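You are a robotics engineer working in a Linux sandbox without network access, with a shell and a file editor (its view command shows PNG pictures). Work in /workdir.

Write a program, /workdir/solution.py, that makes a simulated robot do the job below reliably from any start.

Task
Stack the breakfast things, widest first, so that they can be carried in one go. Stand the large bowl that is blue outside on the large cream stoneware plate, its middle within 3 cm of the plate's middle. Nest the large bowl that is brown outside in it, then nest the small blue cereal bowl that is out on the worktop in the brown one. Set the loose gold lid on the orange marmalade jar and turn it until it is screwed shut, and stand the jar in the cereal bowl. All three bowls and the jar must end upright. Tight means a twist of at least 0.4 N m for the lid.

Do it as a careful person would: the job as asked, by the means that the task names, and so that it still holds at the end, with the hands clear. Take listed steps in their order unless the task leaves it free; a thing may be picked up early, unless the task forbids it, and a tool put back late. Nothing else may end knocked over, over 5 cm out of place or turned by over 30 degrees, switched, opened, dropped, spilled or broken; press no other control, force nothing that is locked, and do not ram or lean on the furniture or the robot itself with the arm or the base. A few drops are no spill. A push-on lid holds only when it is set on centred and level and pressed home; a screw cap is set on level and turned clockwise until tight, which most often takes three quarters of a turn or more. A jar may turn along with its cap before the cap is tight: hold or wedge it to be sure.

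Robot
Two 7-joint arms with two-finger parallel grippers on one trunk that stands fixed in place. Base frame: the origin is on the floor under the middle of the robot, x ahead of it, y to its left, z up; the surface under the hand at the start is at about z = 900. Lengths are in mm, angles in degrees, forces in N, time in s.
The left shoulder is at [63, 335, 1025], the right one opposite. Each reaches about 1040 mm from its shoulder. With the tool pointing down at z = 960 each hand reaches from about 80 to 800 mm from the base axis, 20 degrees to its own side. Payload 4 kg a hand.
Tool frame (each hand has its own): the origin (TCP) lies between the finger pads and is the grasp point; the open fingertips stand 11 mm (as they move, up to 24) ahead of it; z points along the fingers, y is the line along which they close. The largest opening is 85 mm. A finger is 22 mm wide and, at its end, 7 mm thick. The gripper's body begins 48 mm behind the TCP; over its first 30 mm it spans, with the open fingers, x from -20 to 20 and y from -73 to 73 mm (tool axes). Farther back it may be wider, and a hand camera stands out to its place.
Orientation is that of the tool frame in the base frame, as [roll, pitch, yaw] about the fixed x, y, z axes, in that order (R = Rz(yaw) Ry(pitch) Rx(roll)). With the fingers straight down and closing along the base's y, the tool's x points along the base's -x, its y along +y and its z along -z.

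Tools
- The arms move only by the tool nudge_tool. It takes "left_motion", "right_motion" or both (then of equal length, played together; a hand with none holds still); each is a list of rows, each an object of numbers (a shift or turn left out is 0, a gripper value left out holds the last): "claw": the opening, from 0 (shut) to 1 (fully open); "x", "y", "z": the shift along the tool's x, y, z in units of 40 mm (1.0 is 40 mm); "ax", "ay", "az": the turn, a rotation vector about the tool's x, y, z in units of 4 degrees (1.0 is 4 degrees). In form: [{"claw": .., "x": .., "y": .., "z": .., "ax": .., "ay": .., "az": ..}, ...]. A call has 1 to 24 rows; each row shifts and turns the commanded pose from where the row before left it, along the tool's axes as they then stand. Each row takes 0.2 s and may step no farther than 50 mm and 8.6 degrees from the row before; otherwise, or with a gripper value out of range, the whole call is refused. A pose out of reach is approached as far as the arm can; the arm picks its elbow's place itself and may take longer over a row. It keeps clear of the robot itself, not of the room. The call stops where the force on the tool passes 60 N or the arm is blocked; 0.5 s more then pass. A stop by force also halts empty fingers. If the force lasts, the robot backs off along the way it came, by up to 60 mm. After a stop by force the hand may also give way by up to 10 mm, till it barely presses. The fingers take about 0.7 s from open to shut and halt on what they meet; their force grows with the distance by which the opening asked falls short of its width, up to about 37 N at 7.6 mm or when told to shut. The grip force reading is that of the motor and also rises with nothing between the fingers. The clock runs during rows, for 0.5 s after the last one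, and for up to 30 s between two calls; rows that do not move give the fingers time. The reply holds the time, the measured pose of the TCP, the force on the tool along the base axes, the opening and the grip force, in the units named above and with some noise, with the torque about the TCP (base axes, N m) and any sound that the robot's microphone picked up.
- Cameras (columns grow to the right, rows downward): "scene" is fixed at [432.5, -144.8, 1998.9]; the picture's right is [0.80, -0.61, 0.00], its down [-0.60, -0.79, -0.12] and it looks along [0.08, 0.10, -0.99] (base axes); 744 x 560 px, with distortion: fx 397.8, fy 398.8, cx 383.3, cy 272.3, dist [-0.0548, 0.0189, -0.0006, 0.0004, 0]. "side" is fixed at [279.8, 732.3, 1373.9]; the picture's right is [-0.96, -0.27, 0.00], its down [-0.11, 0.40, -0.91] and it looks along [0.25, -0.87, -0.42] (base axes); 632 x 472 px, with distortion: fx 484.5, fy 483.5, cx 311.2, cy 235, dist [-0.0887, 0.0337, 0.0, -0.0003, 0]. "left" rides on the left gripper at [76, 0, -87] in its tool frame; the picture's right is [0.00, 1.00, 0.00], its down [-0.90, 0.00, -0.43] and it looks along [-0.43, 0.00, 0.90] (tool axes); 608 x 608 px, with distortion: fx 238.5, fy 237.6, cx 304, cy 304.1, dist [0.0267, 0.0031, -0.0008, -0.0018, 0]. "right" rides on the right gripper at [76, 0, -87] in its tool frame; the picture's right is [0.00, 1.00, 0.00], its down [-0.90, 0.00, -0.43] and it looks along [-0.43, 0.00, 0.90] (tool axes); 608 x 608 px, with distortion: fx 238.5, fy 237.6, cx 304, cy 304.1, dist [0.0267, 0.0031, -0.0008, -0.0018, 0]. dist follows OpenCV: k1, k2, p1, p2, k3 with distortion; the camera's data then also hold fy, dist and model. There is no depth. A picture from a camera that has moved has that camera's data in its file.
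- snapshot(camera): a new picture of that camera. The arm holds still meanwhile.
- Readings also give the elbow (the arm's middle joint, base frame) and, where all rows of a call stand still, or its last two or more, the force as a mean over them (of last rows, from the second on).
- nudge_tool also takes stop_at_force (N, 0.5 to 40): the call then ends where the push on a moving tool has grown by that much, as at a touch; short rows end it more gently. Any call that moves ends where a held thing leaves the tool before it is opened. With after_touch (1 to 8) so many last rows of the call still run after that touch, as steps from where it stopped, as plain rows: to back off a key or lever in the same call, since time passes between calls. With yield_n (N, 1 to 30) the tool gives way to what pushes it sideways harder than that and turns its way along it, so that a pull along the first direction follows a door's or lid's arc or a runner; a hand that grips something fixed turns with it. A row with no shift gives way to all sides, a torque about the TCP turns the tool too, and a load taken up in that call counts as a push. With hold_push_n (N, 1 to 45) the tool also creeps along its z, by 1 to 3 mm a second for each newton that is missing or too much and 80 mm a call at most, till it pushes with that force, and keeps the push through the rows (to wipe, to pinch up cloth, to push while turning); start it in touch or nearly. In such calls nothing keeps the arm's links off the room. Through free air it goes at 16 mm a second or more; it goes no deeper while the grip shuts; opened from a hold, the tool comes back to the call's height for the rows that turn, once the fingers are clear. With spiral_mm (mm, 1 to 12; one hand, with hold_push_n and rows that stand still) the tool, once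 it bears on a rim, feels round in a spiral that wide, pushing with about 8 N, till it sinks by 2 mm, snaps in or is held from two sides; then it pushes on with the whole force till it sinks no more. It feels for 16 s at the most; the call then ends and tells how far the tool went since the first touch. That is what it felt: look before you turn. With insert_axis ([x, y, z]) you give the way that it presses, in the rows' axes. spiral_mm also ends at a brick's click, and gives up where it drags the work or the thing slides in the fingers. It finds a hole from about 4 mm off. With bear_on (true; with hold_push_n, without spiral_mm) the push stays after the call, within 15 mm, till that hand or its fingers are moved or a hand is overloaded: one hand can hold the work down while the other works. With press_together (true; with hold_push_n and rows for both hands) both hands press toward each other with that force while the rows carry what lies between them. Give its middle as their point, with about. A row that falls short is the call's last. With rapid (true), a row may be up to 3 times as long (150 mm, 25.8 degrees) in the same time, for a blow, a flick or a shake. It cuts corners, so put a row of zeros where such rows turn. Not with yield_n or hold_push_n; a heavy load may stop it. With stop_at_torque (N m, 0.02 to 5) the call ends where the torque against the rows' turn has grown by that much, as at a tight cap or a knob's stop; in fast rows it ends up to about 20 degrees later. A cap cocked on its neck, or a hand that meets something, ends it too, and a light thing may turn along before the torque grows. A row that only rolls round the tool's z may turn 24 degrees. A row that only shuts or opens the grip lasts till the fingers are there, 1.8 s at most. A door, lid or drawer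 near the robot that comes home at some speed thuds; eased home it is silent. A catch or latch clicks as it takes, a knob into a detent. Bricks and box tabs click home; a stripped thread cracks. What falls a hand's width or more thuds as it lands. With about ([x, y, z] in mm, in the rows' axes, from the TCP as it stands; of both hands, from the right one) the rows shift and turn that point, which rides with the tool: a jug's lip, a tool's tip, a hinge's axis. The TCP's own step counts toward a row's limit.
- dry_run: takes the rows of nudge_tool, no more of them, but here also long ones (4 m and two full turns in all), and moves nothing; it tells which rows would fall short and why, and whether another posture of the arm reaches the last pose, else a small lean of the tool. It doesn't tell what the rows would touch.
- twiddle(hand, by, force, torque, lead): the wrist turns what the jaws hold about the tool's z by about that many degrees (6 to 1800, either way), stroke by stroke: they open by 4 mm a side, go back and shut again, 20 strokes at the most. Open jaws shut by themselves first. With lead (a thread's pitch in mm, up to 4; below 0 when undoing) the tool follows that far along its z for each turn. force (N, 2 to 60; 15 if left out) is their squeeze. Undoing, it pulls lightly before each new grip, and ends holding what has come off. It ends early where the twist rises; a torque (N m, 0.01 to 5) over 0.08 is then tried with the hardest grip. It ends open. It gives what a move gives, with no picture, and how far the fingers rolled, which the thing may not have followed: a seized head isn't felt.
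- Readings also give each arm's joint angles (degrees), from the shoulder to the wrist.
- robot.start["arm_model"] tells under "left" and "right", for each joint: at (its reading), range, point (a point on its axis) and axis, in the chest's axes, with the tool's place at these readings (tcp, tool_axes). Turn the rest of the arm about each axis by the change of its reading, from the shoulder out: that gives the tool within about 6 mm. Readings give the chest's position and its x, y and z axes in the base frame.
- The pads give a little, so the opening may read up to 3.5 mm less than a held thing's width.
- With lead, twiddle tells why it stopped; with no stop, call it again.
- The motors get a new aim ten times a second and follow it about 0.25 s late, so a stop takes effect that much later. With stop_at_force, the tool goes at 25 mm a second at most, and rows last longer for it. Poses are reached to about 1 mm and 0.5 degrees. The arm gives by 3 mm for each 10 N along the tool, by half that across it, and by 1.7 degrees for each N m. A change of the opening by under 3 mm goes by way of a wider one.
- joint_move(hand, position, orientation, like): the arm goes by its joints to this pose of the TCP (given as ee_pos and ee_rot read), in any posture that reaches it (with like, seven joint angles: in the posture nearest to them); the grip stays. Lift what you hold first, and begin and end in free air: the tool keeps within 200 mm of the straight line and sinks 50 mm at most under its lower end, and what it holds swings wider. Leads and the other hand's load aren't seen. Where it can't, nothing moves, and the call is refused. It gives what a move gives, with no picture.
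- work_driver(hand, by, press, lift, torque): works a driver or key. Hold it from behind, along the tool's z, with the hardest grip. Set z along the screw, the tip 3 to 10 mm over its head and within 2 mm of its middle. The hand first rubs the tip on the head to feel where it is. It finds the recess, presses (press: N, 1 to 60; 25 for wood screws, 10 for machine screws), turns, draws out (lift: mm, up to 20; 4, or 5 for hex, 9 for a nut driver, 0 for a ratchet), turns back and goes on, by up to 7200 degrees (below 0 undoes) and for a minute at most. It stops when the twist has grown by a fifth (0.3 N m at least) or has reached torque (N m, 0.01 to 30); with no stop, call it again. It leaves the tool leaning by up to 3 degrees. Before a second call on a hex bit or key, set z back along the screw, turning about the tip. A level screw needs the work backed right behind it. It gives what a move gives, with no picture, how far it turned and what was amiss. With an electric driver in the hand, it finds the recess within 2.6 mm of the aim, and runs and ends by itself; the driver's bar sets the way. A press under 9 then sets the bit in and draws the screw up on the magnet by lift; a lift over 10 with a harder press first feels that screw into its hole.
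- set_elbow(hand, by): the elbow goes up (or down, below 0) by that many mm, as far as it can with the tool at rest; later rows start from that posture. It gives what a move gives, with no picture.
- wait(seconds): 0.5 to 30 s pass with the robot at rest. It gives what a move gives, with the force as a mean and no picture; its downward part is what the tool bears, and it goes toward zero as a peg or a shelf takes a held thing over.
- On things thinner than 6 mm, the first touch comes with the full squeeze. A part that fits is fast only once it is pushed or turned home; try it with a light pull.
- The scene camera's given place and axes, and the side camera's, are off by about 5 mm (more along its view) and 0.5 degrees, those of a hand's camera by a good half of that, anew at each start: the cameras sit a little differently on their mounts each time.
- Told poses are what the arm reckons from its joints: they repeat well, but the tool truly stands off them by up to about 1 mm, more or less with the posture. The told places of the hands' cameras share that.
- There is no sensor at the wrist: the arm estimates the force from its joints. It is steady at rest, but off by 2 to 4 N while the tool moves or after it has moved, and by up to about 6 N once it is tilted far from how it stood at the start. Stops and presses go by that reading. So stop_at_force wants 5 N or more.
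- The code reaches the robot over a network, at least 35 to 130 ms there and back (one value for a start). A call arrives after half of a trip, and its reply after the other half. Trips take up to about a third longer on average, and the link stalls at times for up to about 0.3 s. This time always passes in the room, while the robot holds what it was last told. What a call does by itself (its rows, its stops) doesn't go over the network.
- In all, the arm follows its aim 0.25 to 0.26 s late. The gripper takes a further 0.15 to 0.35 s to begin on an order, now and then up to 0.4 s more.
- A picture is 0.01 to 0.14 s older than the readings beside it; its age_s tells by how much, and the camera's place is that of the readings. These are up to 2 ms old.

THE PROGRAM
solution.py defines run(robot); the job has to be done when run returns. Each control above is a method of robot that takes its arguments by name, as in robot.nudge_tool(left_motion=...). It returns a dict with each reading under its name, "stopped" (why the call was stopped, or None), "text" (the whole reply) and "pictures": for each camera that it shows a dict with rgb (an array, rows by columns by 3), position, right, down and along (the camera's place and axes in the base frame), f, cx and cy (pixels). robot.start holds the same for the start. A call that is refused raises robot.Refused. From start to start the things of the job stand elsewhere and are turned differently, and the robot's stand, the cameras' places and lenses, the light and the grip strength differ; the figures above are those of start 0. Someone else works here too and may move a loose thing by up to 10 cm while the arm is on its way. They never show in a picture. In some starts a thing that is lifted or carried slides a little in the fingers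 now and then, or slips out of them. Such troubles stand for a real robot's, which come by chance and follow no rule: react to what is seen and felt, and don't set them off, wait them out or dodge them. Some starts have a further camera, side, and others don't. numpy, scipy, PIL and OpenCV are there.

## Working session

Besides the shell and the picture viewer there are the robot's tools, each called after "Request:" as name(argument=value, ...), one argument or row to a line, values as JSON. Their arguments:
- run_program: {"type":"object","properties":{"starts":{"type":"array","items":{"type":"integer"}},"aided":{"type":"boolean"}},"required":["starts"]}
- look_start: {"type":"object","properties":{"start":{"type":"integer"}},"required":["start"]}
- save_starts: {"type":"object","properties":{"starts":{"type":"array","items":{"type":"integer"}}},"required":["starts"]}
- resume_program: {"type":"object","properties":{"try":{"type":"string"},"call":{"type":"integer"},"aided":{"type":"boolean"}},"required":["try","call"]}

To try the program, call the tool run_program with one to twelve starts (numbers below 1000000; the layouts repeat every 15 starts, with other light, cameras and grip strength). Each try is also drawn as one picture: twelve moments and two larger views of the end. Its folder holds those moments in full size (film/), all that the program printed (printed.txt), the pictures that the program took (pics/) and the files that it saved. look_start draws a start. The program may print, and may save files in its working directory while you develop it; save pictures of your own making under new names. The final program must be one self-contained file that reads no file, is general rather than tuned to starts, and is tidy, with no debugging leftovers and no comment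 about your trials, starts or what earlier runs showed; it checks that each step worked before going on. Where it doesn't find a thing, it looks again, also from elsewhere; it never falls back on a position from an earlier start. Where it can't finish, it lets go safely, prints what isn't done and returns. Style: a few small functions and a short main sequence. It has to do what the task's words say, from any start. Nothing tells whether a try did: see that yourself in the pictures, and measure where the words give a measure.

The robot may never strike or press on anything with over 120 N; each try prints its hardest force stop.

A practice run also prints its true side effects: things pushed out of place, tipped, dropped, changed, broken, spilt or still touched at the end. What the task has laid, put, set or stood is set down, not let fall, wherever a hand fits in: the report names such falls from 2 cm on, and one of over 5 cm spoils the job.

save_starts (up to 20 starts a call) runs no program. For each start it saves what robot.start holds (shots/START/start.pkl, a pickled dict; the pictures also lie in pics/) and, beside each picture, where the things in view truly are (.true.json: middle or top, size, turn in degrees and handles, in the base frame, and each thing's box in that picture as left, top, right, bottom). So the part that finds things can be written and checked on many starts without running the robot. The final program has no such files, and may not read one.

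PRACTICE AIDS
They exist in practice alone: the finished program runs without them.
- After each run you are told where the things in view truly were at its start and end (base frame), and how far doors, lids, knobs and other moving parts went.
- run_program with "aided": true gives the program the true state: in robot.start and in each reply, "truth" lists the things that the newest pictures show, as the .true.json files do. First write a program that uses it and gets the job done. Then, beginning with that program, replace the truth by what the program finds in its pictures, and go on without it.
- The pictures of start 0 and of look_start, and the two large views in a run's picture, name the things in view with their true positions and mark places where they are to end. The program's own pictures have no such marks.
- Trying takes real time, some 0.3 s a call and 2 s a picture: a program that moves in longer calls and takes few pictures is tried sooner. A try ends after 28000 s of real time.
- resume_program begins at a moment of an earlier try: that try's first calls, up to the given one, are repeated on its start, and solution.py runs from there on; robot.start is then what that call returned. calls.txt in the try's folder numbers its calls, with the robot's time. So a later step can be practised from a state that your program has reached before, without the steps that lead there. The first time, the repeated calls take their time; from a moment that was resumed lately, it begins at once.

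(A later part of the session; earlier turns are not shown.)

Request:
run_program(
  starts=[1,2,3,5,7,9],
  aided=true,
)

```text
start 1: the program ran to its end; ended at 368 s after 239 calls; force stops 0; side effects: none; picture: runs/013_start1/film.png
truly, at the start (base frame, mm): serving bowl middle [457.0, 231.0, 950.0], turned -91.0 degrees; large stoneware plate middle [427.0, -60.0, 912.0], turned 85.0 degrees; serving bowl middle [411.0, -441.0, 950.0], turned 9.0 degrees; serving bowl top [457.0, 231.0, 908.0], turned -91.0 degrees; cereal bowl middle [793.0, 174.0, 934.0], turned -88.0 degrees; serving bowl brown top [411.0, -441.0, 908.0], turned 9.0 degrees; orange marmalade jar middle [630.0, 40.0, 951.0], turned -90.0 degrees; dirty bowl top [793.0, 174.0, 908.0], turned -88.0 degrees; mug middle [400.0, 432.0, 947.0], turned -90.0 degrees; lid middle [630.0, 180.0, 907.0], turned -90.0 degrees
truly, at the end (base frame, mm): serving bowl middle [425.0, -61.0, 958.0], turned -94.0 degrees; large stoneware plate middle [427.0, -60.0, 912.0], turned 85.0 degrees; serving bowl middle [418.0, -64.0, 987.0], turned 13.0 degrees; serving bowl top [425.0, -61.0, 916.0], turned -94.0 degrees; cereal bowl middle [421.0, -61.0, 978.0], turned -91.0 degrees; serving bowl brown top [415.0, -66.0, 945.0], turned 13.0 degrees; orange marmalade jar middle [425.0, -59.0, 1005.0], turned -96.0 degrees; dirty bowl top [419.0, -62.0, 952.0], turned -91.0 degrees; mug middle [400.0, 432.0, 947.0], turned -90.0 degrees; lid middle [426.0, -60.0, 1053.0], turned 2.0 degrees; notepad middle [597.0, -420.0, 904.0], turned -90.0 degrees; sink plug middle [580.0, 495.0, 914.0], turned -90.0 degrees; mug middle [625.0, -590.0, 947.0], turned -120.0 degrees
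truly, parts that move: spray bottle trigger turns from 0 (shut) to 20 (open) degrees: -0 at the start, -0 to -0 on the way, -0 at the end; washing-up liquid flip lid turns from 0 (shut) to 150 (open) degrees: -0 at the start, -0 to -0 on the way, -0 at the end; top drawer slides from 0 (shut) to 575 (open) mm: 0 at the start, 0 to 0 on the way, 0 at the end
Trouble: the brown bowl stands askew
All done.

start 2: the program ran to its end; ended at 384 s after 225 calls; force stops 0; side effects: dirty bowl tipped; serving bowl tipped; serving bowl brown tipped; picture: runs/013_start2/film.png
truly, at the start (base frame, mm): serving bowl middle [470.0, 270.0, 950.0], turned -90.0 degrees; large stoneware plate middle [490.0, 0.0, 912.0], turned -90.0 degrees; serving bowl middle [470.0, -280.0, 950.0], turned -90.0 degrees; serving bowl top [470.0, 270.0, 908.0], turned -90.0 degrees; cereal bowl middle [808.0, 250.0, 934.0], turned 93.0 degrees; serving bowl brown top [470.0, -280.0, 908.0], turned -90.0 degrees; orange marmalade jar middle [680.0, 90.0, 951.0], turned -90.0 degrees; dirty bowl top [808.0, 250.0, 908.0], turned 93.0 degrees; mug middle [450.0, 482.0, 947.0], turned -90.0 degrees; lid middle [680.0, 230.0, 907.0], turned -90.0 degrees
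truly, at the end (base frame, mm): serving bowl middle [485.0, -3.0, 979.0], turned -96.0 degrees; large stoneware plate middle [491.0, -4.0, 912.0], turned -93.0 degrees; serving bowl middle [467.0, -11.0, 998.0], turned -91.0 degrees; serving bowl top [512.0, 9.0, 949.0], turned -96.0 degrees; cereal bowl middle [466.0, -14.0, 985.0], turned 89.0 degrees; serving bowl brown top [495.0, 2.0, 969.0], turned -91.0 degrees; orange marmalade jar middle [518.0, 286.0, 951.0], turned -96.0 degrees; dirty bowl top [483.0, -7.0, 966.0], turned 89.0 degrees; lid middle [518.0, 286.0, 1000.0], turned 63.0 degrees; mug middle [450.0, 482.0, 947.0], turned -90.0 degrees; notepad middle [647.0, -370.0, 904.0], turned -90.0 degrees; dish brush middle [450.0, -650.0, 920.0], turned -90.0 degrees; sink plug middle [630.0, 545.0, 914.0], turned -90.0 degrees
truly, parts that move: wall cupboard light button slides from 0 (shut) to 2 (open) mm: -0 at the start, -0 to -0 on the way, -0 at the end; spray bottle trigger turns from 0 (shut) to 20 (open) degrees: -0 at the start, -0 to -0 on the way, -0 at the end; washing-up liquid flip lid turns from 0 (shut) to 150 (open) degrees: -0 at the start, -0 to -0 on the way, -0 at the end
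Trouble: the right hand did not get there (stopped in row 1 (right hand): the arm was blocked (upper arm on something outside); the commanded pose is now the measured one)
Trouble: the right hand did not get there (fell short)
Trouble: the right hand did not get there (fell short)
Trouble: the right hand did not get there (fell short)
Trouble: the right hand did not get there (fell short)
Trouble: the right hand did not get there (fell short)
Trouble: the right hand did not get there (fell short)
Not done: screw the lid tight; stand the jar in the cereal bowl

start 3: the program ran to its end; ended at 485 s after 331 calls; force stops 0; side effects: none; picture: runs/013_start3/film.png
truly, at the start (base frame, mm): serving bowl middle [340.0, 183.0, 950.0], turned -95.0 degrees; large stoneware plate middle [390.0, -100.0, 912.0], turned -90.0 degrees; serving bowl middle [364.0, -439.0, 950.0], turned 95.0 degrees; serving bowl top [340.0, 183.0, 908.0], turned -95.0 degrees; cereal bowl middle [775.0, 120.0, 934.0], turned -90.0 degrees; serving bowl brown top [364.0, -439.0, 908.0], turned 95.0 degrees; orange marmalade jar middle [580.0, -10.0, 951.0], turned -90.0 degrees; dirty bowl top [775.0, 120.0, 908.0], turned -90.0 degrees; mug middle [350.0, 382.0, 947.0], turned -90.0 degrees; lid middle [580.0, 130.0, 907.0], turned -90.0 degrees
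truly, at the end (base frame, mm): serving bowl middle [381.0, -104.0, 958.0], turned -91.0 degrees; large stoneware plate middle [390.0, -100.0, 912.0], turned -90.0 degrees; serving bowl middle [375.0, -108.0, 986.0], turned 95.0 degrees; serving bowl top [381.0, -104.0, 916.0], turned -91.0 degrees; cereal bowl middle [384.0, -102.0, 977.0], turned -85.0 degrees; serving bowl brown top [371.0, -110.0, 944.0], turned 95.0 degrees; orange marmalade jar middle [388.0, -100.0, 1004.0], turned -89.0 degrees; dirty bowl top [382.0, -104.0, 951.0], turned -85.0 degrees; mug middle [350.0, 382.0, 947.0], turned -90.0 degrees; lid middle [390.0, -101.0, 1052.0], turned 9.0 degrees; sink plug middle [530.0, 445.0, 914.0], turned -90.0 degrees; notepad middle [547.0, -470.0, 904.0], turned -90.0 degrees; sponge middle [652.0, 363.0, 916.0]; mug middle [575.0, -640.0, 947.0], turned -120.0 degrees; block of cheese middle [672.0, -499.0, 924.0], turned -70.0 degrees
truly, parts that move: washing-up liquid flip lid turns from 0 (shut) to 150 (open) degrees: -0 at the start, -0 to -0 on the way, -0 at the end; spray bottle trigger turns from 0 (shut) to 20 (open) degrees: -0 at the start, -0 to -0 on the way, -0 at the end
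Trouble: the blue bowl stands askew
Trouble: the fingers met something at the brown bowl
Trouble: the brown bowl stands askew
Trouble: the cereal bowl does not sit well in the fingers
All done.

start 5: the program ran to its end; ended at 318 s after 201 calls; force stops 0; side effects: none; picture: runs/013_start5/film.png
truly, at the start (base frame, mm): serving bowl middle [359.0, 234.0, 950.0], turned 92.0 degrees; large stoneware plate middle [390.0, -50.0, 912.0], turned -90.0 degrees; serving bowl middle [339.0, -441.0, 950.0], turned -97.0 degrees; serving bowl top [359.0, 234.0, 908.0], turned 92.0 degrees; cereal bowl middle [730.0, 181.0, 934.0], turned 12.0 degrees; serving bowl brown top [339.0, -441.0, 908.0], turned -97.0 degrees; orange marmalade jar middle [580.0, 40.0, 951.0], turned -90.0 degrees; dirty bowl top [730.0, 181.0, 908.0], turned 12.0 degrees; lid middle [580.0, 180.0, 907.0], turned -90.0 degrees; mug middle [350.0, 432.0, 947.0], turned -90.0 degrees
truly, at the end (base frame, mm): serving bowl middle [391.0, -51.0, 958.0], turned 88.0 degrees; large stoneware plate middle [390.0, -50.0, 912.0], turned -90.0 degrees; serving bowl middle [385.0, -54.0, 987.0], turned -99.0 degrees; serving bowl top [391.0, -51.0, 916.0], turned 88.0 degrees; cereal bowl middle [386.0, -48.0, 978.0], turned 9.0 degrees; serving bowl brown top [382.0, -55.0, 945.0], turned -99.0 degrees; orange marmalade jar middle [389.0, -46.0, 1005.0], turned -93.0 degrees; dirty bowl top [384.0, -49.0, 952.0], turned 9.0 degrees; mug middle [350.0, 432.0, 947.0], turned -90.0 degrees; lid middle [390.0, -46.0, 1053.0], turned 6.0 degrees; notepad middle [547.0, -420.0, 904.0], turned -90.0 degrees; sink plug middle [530.0, 495.0, 914.0], turned -90.0 degrees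; mug middle [575.0, -590.0, 947.0], turned -120.0 degrees; sponge middle [652.0, 413.0, 916.0]; block of cheese middle [673.0, -449.0, 924.0], turned -70.0 degrees; saucer middle [672.0, -447.0, 910.0], turned -90.0 degrees
truly, parts that move: washing-up liquid flip lid turns from 0 (shut) to 150 (open) degrees: -0 at the start, -0 to -0 on the way, -0 at the end; spray bottle trigger turns from 0 (shut) to 20 (open) degrees: -0 at the start, -0 to -0 on the way, -0 at the end
All done.

start 7: the program ran to its end; ended at 258 s after 152 calls; force stops 0; side effects: none; picture: runs/013_start7/film.png
truly, at the start (base frame, mm): serving bowl middle [420.0, 220.0, 950.0], turned -90.0 degrees; large stoneware plate middle [440.0, -50.0, 912.0], turned -90.0 degrees; serving bowl middle [375.0, -347.0, 950.0], turned -174.0 degrees; serving bowl top [420.0, 220.0, 908.0], turned -90.0 degrees; cereal bowl middle [788.0, 169.0, 934.0], turned 80.0 degrees; serving bowl brown top [375.0, -347.0, 908.0], turned -174.0 degrees; orange marmalade jar middle [630.0, 40.0, 951.0], turned -90.0 degrees; dirty bowl top [788.0, 169.0, 908.0], turned 80.0 degrees; mug middle [400.0, 432.0, 947.0], turned -90.0 degrees; lid middle [630.0, 180.0, 907.0], turned -90.0 degrees
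truly, at the end (base frame, mm): serving bowl middle [432.0, 219.0, 950.0], turned -86.0 degrees; large stoneware plate middle [440.0, -50.0, 912.0], turned -90.0 degrees; serving bowl middle [375.0, -347.0, 950.0], turned -174.0 degrees; serving bowl top [432.0, 219.0, 908.0], turned -86.0 degrees; cereal bowl middle [788.0, 169.0, 934.0], turned 80.0 degrees; serving bowl brown top [375.0, -347.0, 908.0], turned -174.0 degrees; orange marmalade jar middle [630.0, 40.0, 951.0], turned -90.0 degrees; dirty bowl top [788.0, 169.0, 908.0], turned 80.0 degrees; mug middle [400.0, 432.0, 947.0], turned -90.0 degrees; notepad middle [597.0, -420.0, 904.0], turned -90.0 degrees; sink plug middle [580.0, 495.0, 914.0], turned -90.0 degrees; mug middle [625.0, -590.0, 947.0], turned -120.0 degrees
Trouble: the blue bowl has slid in the fingers
Trouble: the blue bowl has slid in the fingers
Trouble: the blue bowl has slid in the fingers
Trouble: the blue bowl has slid in the fingers
Trouble: the blue bowl has slid in the fingers
Trouble: the blue bowl has slid in the fingers
Trouble: the blue bowl has slid in the fingers
Not done: stand the blue bowl on the plate; nest the brown bowl in the blue one; nest the cereal bowl in the brown one; bring the jar within reach of both hands; set the lid on the jar; screw the lid tight; stand the jar in the cereal bowl

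start 9: the program ran to its end; ended at 321 s after 202 calls; force stops 0; side effects: none; picture: runs/013_start9/film.png
truly, at the start (base frame, mm): serving bowl middle [398.0, 225.0, 950.0], turned -96.0 degrees; large stoneware plate middle [390.0, -50.0, 912.0], turned -90.0 degrees; serving bowl middle [354.0, -373.0, 950.0], turned -86.0 degrees; serving bowl top [398.0, 225.0, 908.0], turned -96.0 degrees; cereal bowl middle [748.0, 157.0, 934.0], turned 170.0 degrees; serving bowl brown top [354.0, -373.0, 908.0], turned -86.0 degrees; orange marmalade jar middle [591.0, 274.0, 951.0], turned 2.0 degrees; dirty bowl top [748.0, 157.0, 908.0], turned 170.0 degrees; mug middle [350.0, 432.0, 947.0], turned -90.0 degrees; lid middle [580.0, 180.0, 907.0], turned -90.0 degrees
truly, at the end (base frame, mm): serving bowl middle [389.0, -52.0, 958.0], turned -100.0 degrees; large stoneware plate middle [390.0, -50.0, 912.0], turned -90.0 degrees; serving bowl middle [388.0, -52.0, 984.0], turned -83.0 degrees; cereal bowl middle [385.0, -50.0, 976.0], turned 168.0 degrees; serving bowl brown top [387.0, -52.0, 942.0], turned -83.0 degrees; orange marmalade jar middle [386.0, -50.0, 1001.0], turned 5.0 degrees; dirty bowl top [384.0, -50.0, 950.0], turned 168.0 degrees; mug middle [350.0, 432.0, 947.0], turned -90.0 degrees; lid middle [386.0, -50.0, 1049.0], turned 14.0 degrees; notepad middle [547.0, -420.0, 904.0], turned -90.0 degrees; sink plug middle [530.0, 495.0, 914.0], turned -90.0 degrees; mug middle [575.0, -590.0, 947.0], turned -120.0 degrees; sponge middle [652.0, 413.0, 916.0]; block of cheese middle [673.0, -449.0, 924.0], turned -70.0 degrees; saucer middle [672.0, -447.0, 910.0], turned -90.0 degrees
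truly, parts that move: washing-up liquid flip lid turns from 0 (shut) to 150 (open) degrees: -0 at the start, -0 to -0 on the way, -0 at the end; spray bottle trigger turns from 0 (shut) to 20 (open) degrees: -0 at the start, -0 to -0 on the way, -0 at the end
All done.
```

```bash
cd /workdir && cat dev/p2_task.py
```

```text
# ---------------------------------------------------------------- hands

class Hand:
    """One arm with its gripper and camera."""

    OPEN = 85
    WRIST = 309.5  # from the TCP back to the wrist
    NEAR, FAR = 285, 720  # how near to the shoulder the wrist may come, and how far it reaches
    OVERHEAD = WORKTOP + 210  # an empty hand clears everything at this height

    def __init__(self, robot, side):
        self.robot, self.side = robot, side
        self.sign = 1 if side == 'left' else -1
        self.shoulder = np.array([63, 335 * self.sign, 1025])
        joints = robot.start[side + '_joint angles']
        self.pose = leaning(np.zeros(3), -self.sign * (joints[0] - joints[2] + joints[6]))
        self.mount = None
        self.taken_from = self.hold = None
        self.read(robot.start)

    def read(self, reply):
        rotation = Rotation.from_euler('xyz', reply[self.side + '_ee_rot'], degrees=True)
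        self.pose = pose_of(reply[self.side + '_ee_pos'], rotation, self.pose[5])
        self.opening = reply[self.side + '_opening']
        self.twist = reply[self.side + '_torque'][2]
        return reply

    def view(self, reply=None):
        reply = reply or self.robot.snapshot(camera=self.side)
        view = View(reply['pictures'][self.side])
        if self.mount is None and self.opening > 80:
            self.mount = mount_error(view, self.pose, self.opening)
        if self.mount is not None:
            view.eye += frame(self.pose).apply(self.mount)
        view.hide_gripper(self.pose, self.opening)
        return view

    def play(self, rows, **options):
        """Run rows; gives why they were stopped, or None."""
        try:
            reply = self.robot.nudge_tool(**{self.side + '_motion': rows}, **options)
        except self.robot.Refused as refusal:
            raise Trouble(f'a move was refused ({refusal})') from None
        return self.read(reply)['stopped']

    def rows_to(self, goal, shares):
        poses = [self.pose + (goal - self.pose) * share for share in shares]
        steps = [np.r_[frame(a).inv().apply(b[:3] - a[:3]) / 40,
                       (frame(a).inv() * frame(b)).as_rotvec(degrees=True) / 4]
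                 for a, b in zip(poses, poses[1:])]
        return [dict(zip(('x', 'y', 'z', 'ax', 'ay', 'az'), step.tolist())) for step in steps]

    def move(self, goal, speed=240, opening=None):
        """Go straight to a pose through free air, starting and ending softly."""
        change = goal - self.pose
        count = np.pi / 2 * max(np.linalg.norm(change[:3]) / (0.2 * speed),
                                np.linalg.norm(change[3:]) / (0.034 * speed), 1)
        legs = int(np.ceil(count / 24))
        shares = (1 - np.cos(np.linspace(0, np.pi, int(np.ceil(count / legs)) + 1))) / 2
        for leg in range(legs - 1, -1, -1):
            rows = self.rows_to(goal - change * leg / legs, shares)
            if opening is not None:
                rows[0]['claw'] = opening / self.OPEN
            stopped = self.play(rows)
            if stopped or np.abs(goal - change * leg / legs - self.pose).max() > 8:
                raise Trouble(f'the {self.side} hand did not get there ({stopped or "fell short"})')

    def feel(self, goal, force):
        """Creep toward a pose until something is touched; gives the distance that is left."""
        count = np.clip(np.linalg.norm((goal - self.pose)[:3]) // 4.5, 1, 23)
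        self.play(self.rows_to(goal, np.linspace(0, 1, int(count) + 2)), stop_at_force=force)
        return np.linalg.norm((goal - self.pose)[:3])

    def reach_round(self, goal, name):
        """Creep to a pose with the open fingers on both sides of a thing."""
        if all(self.feel(goal, 8) > 3.5 for _ in range(2)):
            raise Trouble(f'the fingers met something at the {name}')

    def grip(self, opening):
        self.play([{'claw': min(opening / self.OPEN, 1)}])

    def arm(self, pose):
        """From the shoulder to the wrist."""
        return drawn_back(pose, self.WRIST)[:3] - self.shoulder

    def raised(self, pose, height):
        """The pose lifted to at least this height, and drawn in as far as the reach demands."""
        pose = shifted(pose, max(height - pose[2], 0) * UP)
        arm = self.arm(pose)
        excess = np.hypot(*arm[:2]) - np.sqrt(max(self.FAR ** 2 - arm[2] ** 2, 0))
        return shifted(pose, -max(excess, 0) * unit(arm * LEVEL))

    def over(self, place, heading, height=OVERHEAD):
        """The upright pose with the camera straight above a place."""
        return self.raised(leaning(np.r_[place[:2], height] - 76 * way(heading), heading), height)

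    def travel(self, goal, opening=None):
        """Go to a pose over the top of everything on the worktop."""
        if apart(self.pose, goal) > 20 or np.abs(goal - self.pose)[3:].max() > 10:
            if self.pose[2] < self.OVERHEAD - 5:
                self.move(self.raised(self.pose, self.OVERHEAD))
            self.move(self.raised(goal, self.OVERHEAD), opening=opening)
        if opening is not None or np.abs(goal - self.pose).max() > 3:
            self.move(goal, 100, opening)

    def stand_by(self, ahead=360, aside=370):
        point = [ahead, aside * self.sign, WORKTOP + 320]
        self.travel(leaning(point, 65 * self.sign, 13, 155 * self.sign))


# ---------------------------------------------------------------- the things on the worktop

class Scene:
    """The robot, and where the things of the job were last seen."""

    def __init__(self, robot):
        self.robot = robot
        self.hands = [Hand(robot, 'left'), Hand(robot, 'right')]
        self.places, self.homes = {}, {}
        views = [hand.view(robot.start) for hand in self.hands]
        views.append(View(robot.start['pictures']['scene']))
        self.lost = {name for name in SHAPES if name != 'closed jar' and not self.spot(views, name)}

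    def spot(self, views, name):
        """Search the whole worktop for a thing; the small lid is the easiest to mistake."""
        place, score = search(views, name, np.r_[600, 0, WORKTOP + SHAPES[name].height], (380, 640))
        found = score > (0.65 if SHAPES[name].cue == 'gold' else 0.38)
        if found:
            self.places[name] = place
        return found

    def overview(self, post):
        """Pictures of the worktop without the known bowls, with the hands out of the way."""
        for hand in self.hands:
            hand.stand_by(*post)
        views = [hand.view() for hand in self.hands]
        views.append(View(self.robot.snapshot(camera='scene')['pictures']['scene']))
        for view in views:
            for name in self.places.keys() - self.lost:
                if SHAPES[name].wall:
                    view.hide_thing(name, self.places[name])
        return views

    def look_down_on(self, name):
        """Measure a thing from above its last place; False if it is not there."""
        place, top, seat = self.places[name], WORKTOP + SHAPES[name].height, SEATS.get(name)
        if seat and apart(place, self.places[seat.base]) < SHAPES[seat.base].radius:
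            top = self.places[seat.base][2] + seat.rise
        self.places[name] = np.r_[place[:2], top, 0, 0]
        hand = self.hand_for(place)
        hand.travel(hand.over(place, 65 * hand.sign, max(top + 130, hand.OVERHEAD)), hand.OPEN)
        return self.recheck(hand.view(), name, 130) and -10 < self.places[name][2] - top < 30

    def find_lost(self):
        """Look for each lost thing where it was last, then all over from several places."""
        for name in filter(self.lost.__contains__, SHAPES):
            if not (name in self.places and self.look_down_on(name)
                    or any(self.spot(self.overview(post), name) and self.look_down_on(name)
                           for post in ((360, 370), (480, 220), (300, 480)))):
                raise Trouble(f'the {name} is nowhere to be seen')
            self.lost.discard(name)

    def hand_for(self, point):
        """The hand on that side; the other one makes room."""
        hand, other = sorted(self.hands, key=lambda hand: apart(hand.shoulder, point))
        if other.pose[1] * other.sign < 350:
            other.stand_by()
        return hand

    def recheck(self, view, name, spread, settled=False):
        """Measure a thing near its last place in a close picture; False if it is not there."""
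        last = self.places[name]
        guess, score = search([view], name, last, (spread, spread), 2.0)
        guesses, doubt = [last, guess], [10, 10, 2 if SHAPES[name].depth > 0 else 0.2, 0.05, 0.05]
        if SHAPES[name].wall and not settled:
            guesses += [np.r_[at[:3], 14 * way(bearing)[:2]]
                        for at in guesses for bearing in range(0, 360, 60)]
            doubt[2:] = 5, 5, 5
        place = measure(view, name, guesses, doubt)
        if place is None and name == 'jar' and score > 0.4 and apart(guess, last) > 8:
            place = guess
        if place is not None:
            self.places[name] = place
        return place is not None

    def inspect(self, hand, name, spread=130):
        """Measure a thing from where the empty hand is, or else from higher up."""
        if not self.recheck(hand.view(), name, spread):
            hand.move(hand.raised(hand.pose, hand.pose[2] + 110))
            if not self.recheck(hand.view(), name, 130):
                self.lost.add(name)
                raise Trouble(f'the {name} is not where it was')

    def gap(self, point, ignore):
        """How far a point is from the nearest known thing."""
        return min((apart(point, place) - SHAPES[name].radius
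                    for name, place in self.places.items() if name not in ignore), default=np.inf)

    def hurdle(self, name, end):
        """The highest known top that a thing passes over on its straight way to the end."""
        line = np.linspace(self.places[name][:2], end[:2], 40)
        tops = [place[2] for other, place in self.places.items() if other != name
                and np.hypot(*(line - place[:2]).T).min() - SHAPES[other].radius
                < SHAPES[name].radius + 20]
        return max(tops, default=WORKTOP)


# ---------------------------------------------------------------- picking up

def grasp_pose(hand, name, place, bearing):
    """Bowls are pinched by the rim on the given side; jar and lid are taken across the middle."""
    grip = GRIPS[name]
    heading = bearing - hand.sign * (180 if 'jar' in name else 90)
    point = place[:3] + tilt(place).apply(grip.out * way(bearing) + grip.above * UP)
    for lean in range(grip.lean, grip.lean + 30, 2):
        pose = leaning(point, heading, lean, bearing) + np.r_[0, 0, 0, place[3:], 0]
        if np.linalg.norm(hand.arm(drawn_back(pose, grip.hover))) < hand.FAR:
            break
    return pose


def free_bearing(scene, hand, name, attempt):
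    """The side to take a thing from: toward the robot, in reach and clear of its neighbours."""
    place, reach = scene.places[name], SHAPES[name].radius + 35
    liked = 155 + (0, 20, -20)[attempt % 3]
    sides = (90, -90) if 'jar' in name else (0, 180) if name == 'lid' else (0,)
    ignore = ['plate'] + [other for other, at in scene.places.items() if apart(at, place) < 30]

    def cost(bearing):
        fingers = place[:3] + reach * way(hand.sign * bearing + np.array(sides))
        gap = min(scene.gap(finger, ignore) for finger in fingers)
        arm = np.linalg.norm(hand.arm(grasp_pose(hand, name, place, hand.sign * bearing)))
        return abs(bearing - liked) + 3 * max(35 - gap, hand.NEAR - arm, arm - hand.FAR, 0)

    return hand.sign * min(range(105, 230, 5), key=cost)


def approach(scene, hand, name, attempt):
    """Hover by a thing and measure it, following it if it is moved; gives the pose to grasp it."""
    grip = GRIPS[name]
    for _ in range(6):
        aim, bearing = scene.places[name], free_bearing(scene, hand, name, attempt)
        hand.travel(drawn_back(grasp_pose(hand, name, aim, bearing), grip.hover), grip.opening)
        scene.inspect(hand, name)
        if np.abs(aim - scene.places[name]).max() < 8:
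            return grasp_pose(hand, name, scene.places[name], bearing)
    raise Trouble(f'no steady sight of the {name}')


def check_hold(hand, name):
    """Make sure that the fingers are at rest, with the thing between them."""
    for _ in range(4):
        if hand.hold is None or abs(hand.opening - hand.hold) < 1:
            break
        hand.hold = hand.opening
        hand.play([{}] * 2)
    least, most = GRIPS[name].width
    if not least < hand.opening < most:
        hand.hold = None
        raise Trouble(f'the {name} is not in the fingers')


def pick_up(scene, hand, name, pose, goal):
    """Take a thing and raise it by stages, watching the hold, till it clears all on its way."""
    start = scene.places[name]
    scene.homes.setdefault(name, start)
    height = scene.hurdle(name, goal) + SHAPES[name].height + headroom(name)
    hand.move(drawn_back(pose, fingertips(hand.opening) + 8 - 1.1 * GRIPS[name].above), 100)
    hand.reach_round(pose, name)
    hand.grip(0)
    hand.taken_from, hand.hold, pose = start, hand.opening, hand.pose
    check_hold(hand, name)
    while scene.places[name][2] < height - 8:
        top = scene.places[name][2]
        rise = min(max(20, top - start[2]), height - top)
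        carry(scene, hand, name, shifted(hand.pose, rise * UP), 100)
        look_at_load(scene, hand, name)
        if np.linalg.norm((scene.places[name] - ridden(start, pose, hand.pose))[:3]) > 18:
            raise Trouble(f'the {name} has slid in the fingers')


# ---------------------------------------------------------------- carrying and setting down

def headroom(name):
    """How high a thing is carried over others; a bowl needs room to sag."""
    return 50 if SHAPES[name].wall else 30


def ridden(place, before, after):
    """Where a held thing is once the hand has gone from one pose to another."""
    return moved(place, before[:3], frame(after) * frame(before).inv(), (after - before)[:3])


def carry(scene, hand, name, pose, speed=150):
    before = hand.pose
    try:
        hand.move(hand.raised(pose, 0), speed)
    finally:
        scene.places[name] = ridden(scene.places[name], before, hand.pose)
        check_hold(hand, name)


def bring(scene, hand, name, goal, top, speed=150):
    """Carry a held thing over the goal, tilted like it and with its top at the given height."""
    place = scene.places[name]
    turn = tilt(goal) * tilt(place).inv()
    point = np.r_[goal[:2], top] + turn.apply(hand.pose[:3] - place[:3])
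    carry(scene, hand, name, pose_of(point, turn * frame(hand.pose), hand.pose[5]), speed)


def look_at_load(scene, hand, name):
    """Measure how a thing has slid or sagged in the fingers; gives the picture of all else."""
    view, shape, last, tool = hand.view(), SHAPES[name], scene.places[name], frame(hand.pose)
    pivot, guesses, doubt = last[:3], [[0, 0, 12, 0, 0, 0]], [5, 2, 5, 0.05, 0.05, 0.05]
    if shape.wall:
        pivot = last[:3] + shape.edge * tilt(last).apply(
            unit(tilt(last).inv().apply(hand.pose[:3] - last[:3]) * LEVEL))
        middle, rim = tool.inv().apply([last[:3], pivot] - hand.pose[:3])[:, 1]
        inner_pad = np.sign(middle) * (hand.opening / 2 - 1)
        guesses = [[0, inner_pad - rim, slide, np.sign(middle) * sag, 0, 0]
                   for sag in range(-6, 37, 6) for slide in (0, 15)]
        doubt = [2, 1, 4, 4, 2, 4]

    def slid(values):
        shift, turn = tool.apply(values.reshape(2, 3))
        return moved(last, pivot, Rotation.from_rotvec(turn, degrees=True), shift)

    place = measure(view, name, [np.zeros(6)] + guesses, doubt, slid)
    if place is None and shape.wall:
        raise Trouble(f'the {name} does not sit well in the fingers')
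    scene.places[name] = last if place is None else place
    view.hide_thing(name, scene.places[name])
    return view


def set_down(scene, hand, name, goal):
    """Lower a held thing onto the goal by touch and let go; a lid that catches is rubbed home."""
    for above in (scene.places[name][2] - goal[2], 32):
        if apart(scene.places[name], goal) > 4 or scene.places[name][2] > goal[2] + above + 4:
            bring(scene, hand, name, goal, goal[2] + above, 120)
    look_at_load(scene, hand, name)
    bring(scene, hand, name, goal, goal[2] + 22, 60)
    before, beyond = hand.pose, shifted(hand.pose, -34 * UP)
    if hand.feel(beyond, 6) > 15 and hand.feel(beyond, 8) > 14.5 and name == 'lid':
        circle = 2.5 / 40 * way(np.arange(0, 721, 40))
        steps = np.diff(circle, axis=0, prepend=0, append=0).tolist()
        hand.play([{'x': x, 'y': y} for x, y, _ in steps], hold_push_n=5)
    scene.places[name] = ridden(scene.places[name], before, hand.pose)
    let_go(hand, name)


def let_go(hand, name):
    hand.grip(hand.opening + 11 if SHAPES[name].wall else hand.OPEN)
    hand.hold = None
    hand.move(hand.raised(drawn_back(hand.pose, GRIPS[name].hover + 10), 0), 80)


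def put_back(scene, hand, name):
    """After trouble: set a held thing down where it came from, or failing that where it is."""
    home = hand.taken_from
    with suppress(Trouble):
        if apart(scene.places[name], home) > 30:
            top = scene.hurdle(name, home) + SHAPES[name].height + headroom(name)
            bring(scene, hand, name, scene.places[name], top, 100)
        bring(scene, hand, name, home, max(scene.places[name][2], home[2] + 10))
    if hand.hold is not None:
        floor = shifted(hand.pose, (home[2] - scene.places[name][2] - 3) * UP)
        hand.feel(floor, 8)
        hand.feel(floor, 10)


# ---------------------------------------------------------------- stacking

def release_place(scene, hand, name):
    seat = SEATS[name]
    away = unit((scene.places[name] - hand.pose[:5])[:3] * LEVEL)
    middle = scene.places[seat.base][:3] + seat.rise * UP + seat.back * away
    return np.r_[middle, seat.tip * np.cross(UP, away)[:2]]


def set_on_base(scene, hand, name):
    """Look past the held thing at its base, set it down there and see how it stands."""
    seat = SEATS[name]
    base, mark = scene.places[seat.base], scene.places[seat.mark]
    if not scene.recheck(look_at_load(scene, hand, name), seat.mark, 12, settled=True):
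        scene.lost |= {seat.base, seat.mark}
        raise Trouble(f'the {seat.base} is not where it was')
    scene.places[seat.base] = base + scene.places[seat.mark] - mark
    set_down(scene, hand, name, release_place(scene, hand, name))
    scene.inspect(hand, name, 30)


def is_seated(scene, name, limits):
    """Whether a thing is within these limits off the middle, off its height and off upright."""
    seat, place = SEATS[name], scene.places[name]
    base = scene.places[seat.base]
    misfit = apart(place, base), abs(place[2] - base[2] - seat.rise), np.hypot(*place[3:])
    return bool(np.all(np.less(misfit, limits)))


def press_level(scene, hand, name):
    """Push the high side of a nested bowl's rim down and inward with the fingertips."""
    place, radius, lookout = scene.places[name], SHAPES[name].radius - 2, hand.pose
    high = -unit(tilt(place).apply(UP) * LEVEL)
    rim = leaning(place[:3] + tilt(place).apply(radius * high) + fingertips(0) * UP, lookout[5])
    level = leaning(place[:3] + (radius - 4) * high + (fingertips(0) - 4) * UP, lookout[5])
    hand.move(shifted(rim, 30 * UP), opening=0)
    hand.move(shifted(rim, 6 * UP), 80)
    if hand.feel(level, 8) > 3:
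        hand.move(shifted(hand.pose, -5 * high - 3 * UP), 20)
    hand.move(shifted(hand.pose, 30 * UP), 80)
    hand.move(lookout)
    scene.inspect(hand, name, 30)


def stack(scene, name, attempt):
    """Stand a thing upright in the middle of its base."""
    seat, hand = SEATS[name], scene.hand_for(scene.places[name])
    pose = approach(scene, hand, name, attempt)
    nearly = (35, 25, 45) if seat.tip else (seat.play, 10, 5)
    if not is_seated(scene, name, nearly):
        pick_up(scene, hand, name, pose, scene.places[seat.base])
        bring(scene, hand, name, release_place(scene, hand, name), scene.places[name][2])
        set_on_base(scene, hand, name)
    if seat.base == 'plate':
        hand.move(hand.over(scene.places[name], hand.pose[5], WORKTOP + 300))
        scene.inspect(hand, seat.base)
    for _ in range(3):
        if seat.tip and is_seated(scene, name, nearly) and np.hypot(*scene.places[name][3:]) > 4.5:
            press_level(scene, hand, name)
    if not is_seated(scene, name, (seat.play + 2 * attempt, 12, 6 + attempt)):
        raise Trouble(f'the {name} stands askew')


# ---------------------------------------------------------------- closing the jar

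def work_spot(scene):
    """A place for the jar where a large bowl stood, with room round it for both hands."""
    middle = min(scene.homes['blue bowl'], scene.homes['brown bowl'],
                 key=lambda place: apart(place, scene.places['lid']))
    liked = middle[:3] + [45, 10 * np.sign(middle[1]), 0]
    spots = [middle[:3] + out * way(bearing) for out in (0, 25, 50) for bearing in range(0, 360, 20)]
    spot = min(spots, key=lambda s: apart(s, liked) + 3 * max(100 - scene.gap(s, ['jar']), 0))
    return np.r_[spot[:2], WORKTOP + SHAPES['jar'].height, 0, 0]


def bring_forward(scene, name, attempt):
    """Move the jar to where both hands can get at it."""
    spot = work_spot(scene)
    hand = scene.hand_for(spot)
    pick_up(scene, hand, name, approach(scene, hand, name, attempt), spot)
    set_down(scene, hand, name, spot)
    scene.places[name] = spot
    scene.inspect(hand, name, 30)


def set_lid_on(scene, name, attempt):
    """Put the lid on the jar's neck; from then on the two are one thing."""
    jar = scene.places['jar']
    hand = scene.hand_for(jar)
    pick_up(scene, hand, name, approach(scene, hand, name, attempt), jar)
    carry(scene, hand, name, hand.over(jar, 25 * hand.sign + 45, jar[2] + 70))
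    set_on_base(scene, hand, name)
    if not is_seated(scene, name, (SEATS[name].play, 3.5, 4)):
        raise Trouble('the lid sits askew on the jar')
    scene.places['closed jar'] = scene.places.pop('lid') * [1, 1, 1, 0, 0]
    del scene.places['jar']


def steady_jar(scene, holder, watcher, name):
    """Take the jar round its body from the side, while the other hand watches from above."""
    heading = 25 * watcher.sign

    def hold():
        point = np.r_[scene.places[name][:2], WORKTOP + 48] - 4 * way(heading)
        return leaning(point, heading, 76, heading + 180)

    watcher.travel(watcher.over(scene.places[name], -70 * watcher.sign), watcher.OPEN)
    scene.inspect(watcher, name)
    holder.travel(leaning([300, 50 * holder.sign, WORKTOP + 300], heading), holder.OPEN)
    holder.move(shifted(drawn_back(hold(), 70), 160 * UP))
    holder.move(drawn_back(hold(), 70), 100)
    scene.inspect(watcher, name)
    holder.move(drawn_back(hold(), 55), 100)
    holder.reach_round(hold(), name)
    holder.grip(0)
    check_hold(holder, name)


def release_jar(holder):
    if holder.pose[2] < holder.OVERHEAD:
        holder.grip(holder.OPEN)
        holder.move(drawn_back(holder.pose, 75), 100)
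        holder.move(holder.raised(holder.pose, holder.OVERHEAD + 30))
    holder.stand_by()


def mean_twist(hand, turn):
    """The twist on the hand while it turns on by a few small steps."""
    twists = []
    for _ in range(4):
        hand.play([{'az': turn / 4}, {}, {}])
        twists.append(hand.twist)
    return np.mean(twists)


def turn_lid(scene, hand, name):
    """Screw the lid down in quarter turns until it holds against a firm twist."""
    start = 25 * hand.sign + 45
    hand.move(leaning(scene.places[name][:3] + 100 * UP, start))
    hand.move(leaning(scene.places[name][:3] + 40 * UP, start), 100)
    scene.inspect(hand, name, 20)
    hand.reach_round(leaning(scene.places[name][:3] + 5 * UP, start), name)
    for stroke in range(9):
        hand.grip(0)
        check_hold(hand, 'lid')
        twist = 0
        if hand.play([{'az': 1, 'z': 0.033 / 40}] * 20, stop_at_torque=0.45):
            hand.play([{'az': 0.25}] * 8)
            twist = mean_twist(hand, 1.5)
        hand.grip(hand.opening + 12)
        if twist and twist - mean_twist(hand, 0) > 0.45:
            if stroke >= 2:
                return
            hand.grip(0)
            hand.play([{'az': -1.5}] * 10)
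            raise Trouble('the lid jammed before it was down')
        hand.play([{'az': (hand.pose[5] - start) / 20}] * 5)
    raise Trouble('the lid does not get tight')


def screw_shut(scene, name, attempt):
    hand = scene.hand_for(scene.places[name])
    holder, = (other for other in scene.hands if other is not hand)
    try:
        steady_jar(scene, holder, hand, name)
        turn_lid(scene, hand, name)
    finally:
        hand.grip(hand.OPEN)
        hand.move(hand.raised(hand.pose, hand.OVERHEAD))
        release_jar(holder)


# ---------------------------------------------------------------- the job

STEPS = (
    (stack, 'blue bowl', 'stand the blue bowl on the plate'),
    (stack, 'brown bowl', 'nest the brown bowl in the blue one'),
    (stack, 'cereal bowl', 'nest the cereal bowl in the brown one'),
    (bring_forward, 'jar', 'bring the jar within reach of both hands'),
    (set_lid_on, 'lid', 'set the lid on the jar'),
    (screw_shut, 'closed jar', 'screw the lid tight'),
    (stack, 'closed jar', 'stand the jar in the cereal bowl'),
)


def persist(scene, step, name):
    """Run a step on a thing; after trouble, free the hands, find the thing anew and try again."""
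    for attempt in range(7):
        try:
            scene.find_lost()
            step(scene, name, attempt)
            return True
        except Trouble as trouble:
            print('Trouble:', trouble)
        for hand in scene.hands:
            with suppress(Trouble):
                if hand.hold is not None:
                    put_back(scene, hand, name)
                if hand.hold is not None or hand.pose[2] < hand.OVERHEAD - 5:
                    let_go(hand, name)
        scene.lost.add(name)
    return False


def run(robot):
    scene, todo = Scene(robot), list(STEPS)
    while todo and persist(scene, *todo[0][:2]):
        todo.pop(0)
    for hand in scene.hands:
        with suppress(Trouble):
            hand.stand_by()
    print('Not done: ' + '; '.join(words for _, _, words in todo) if todo else 'All done.')
```

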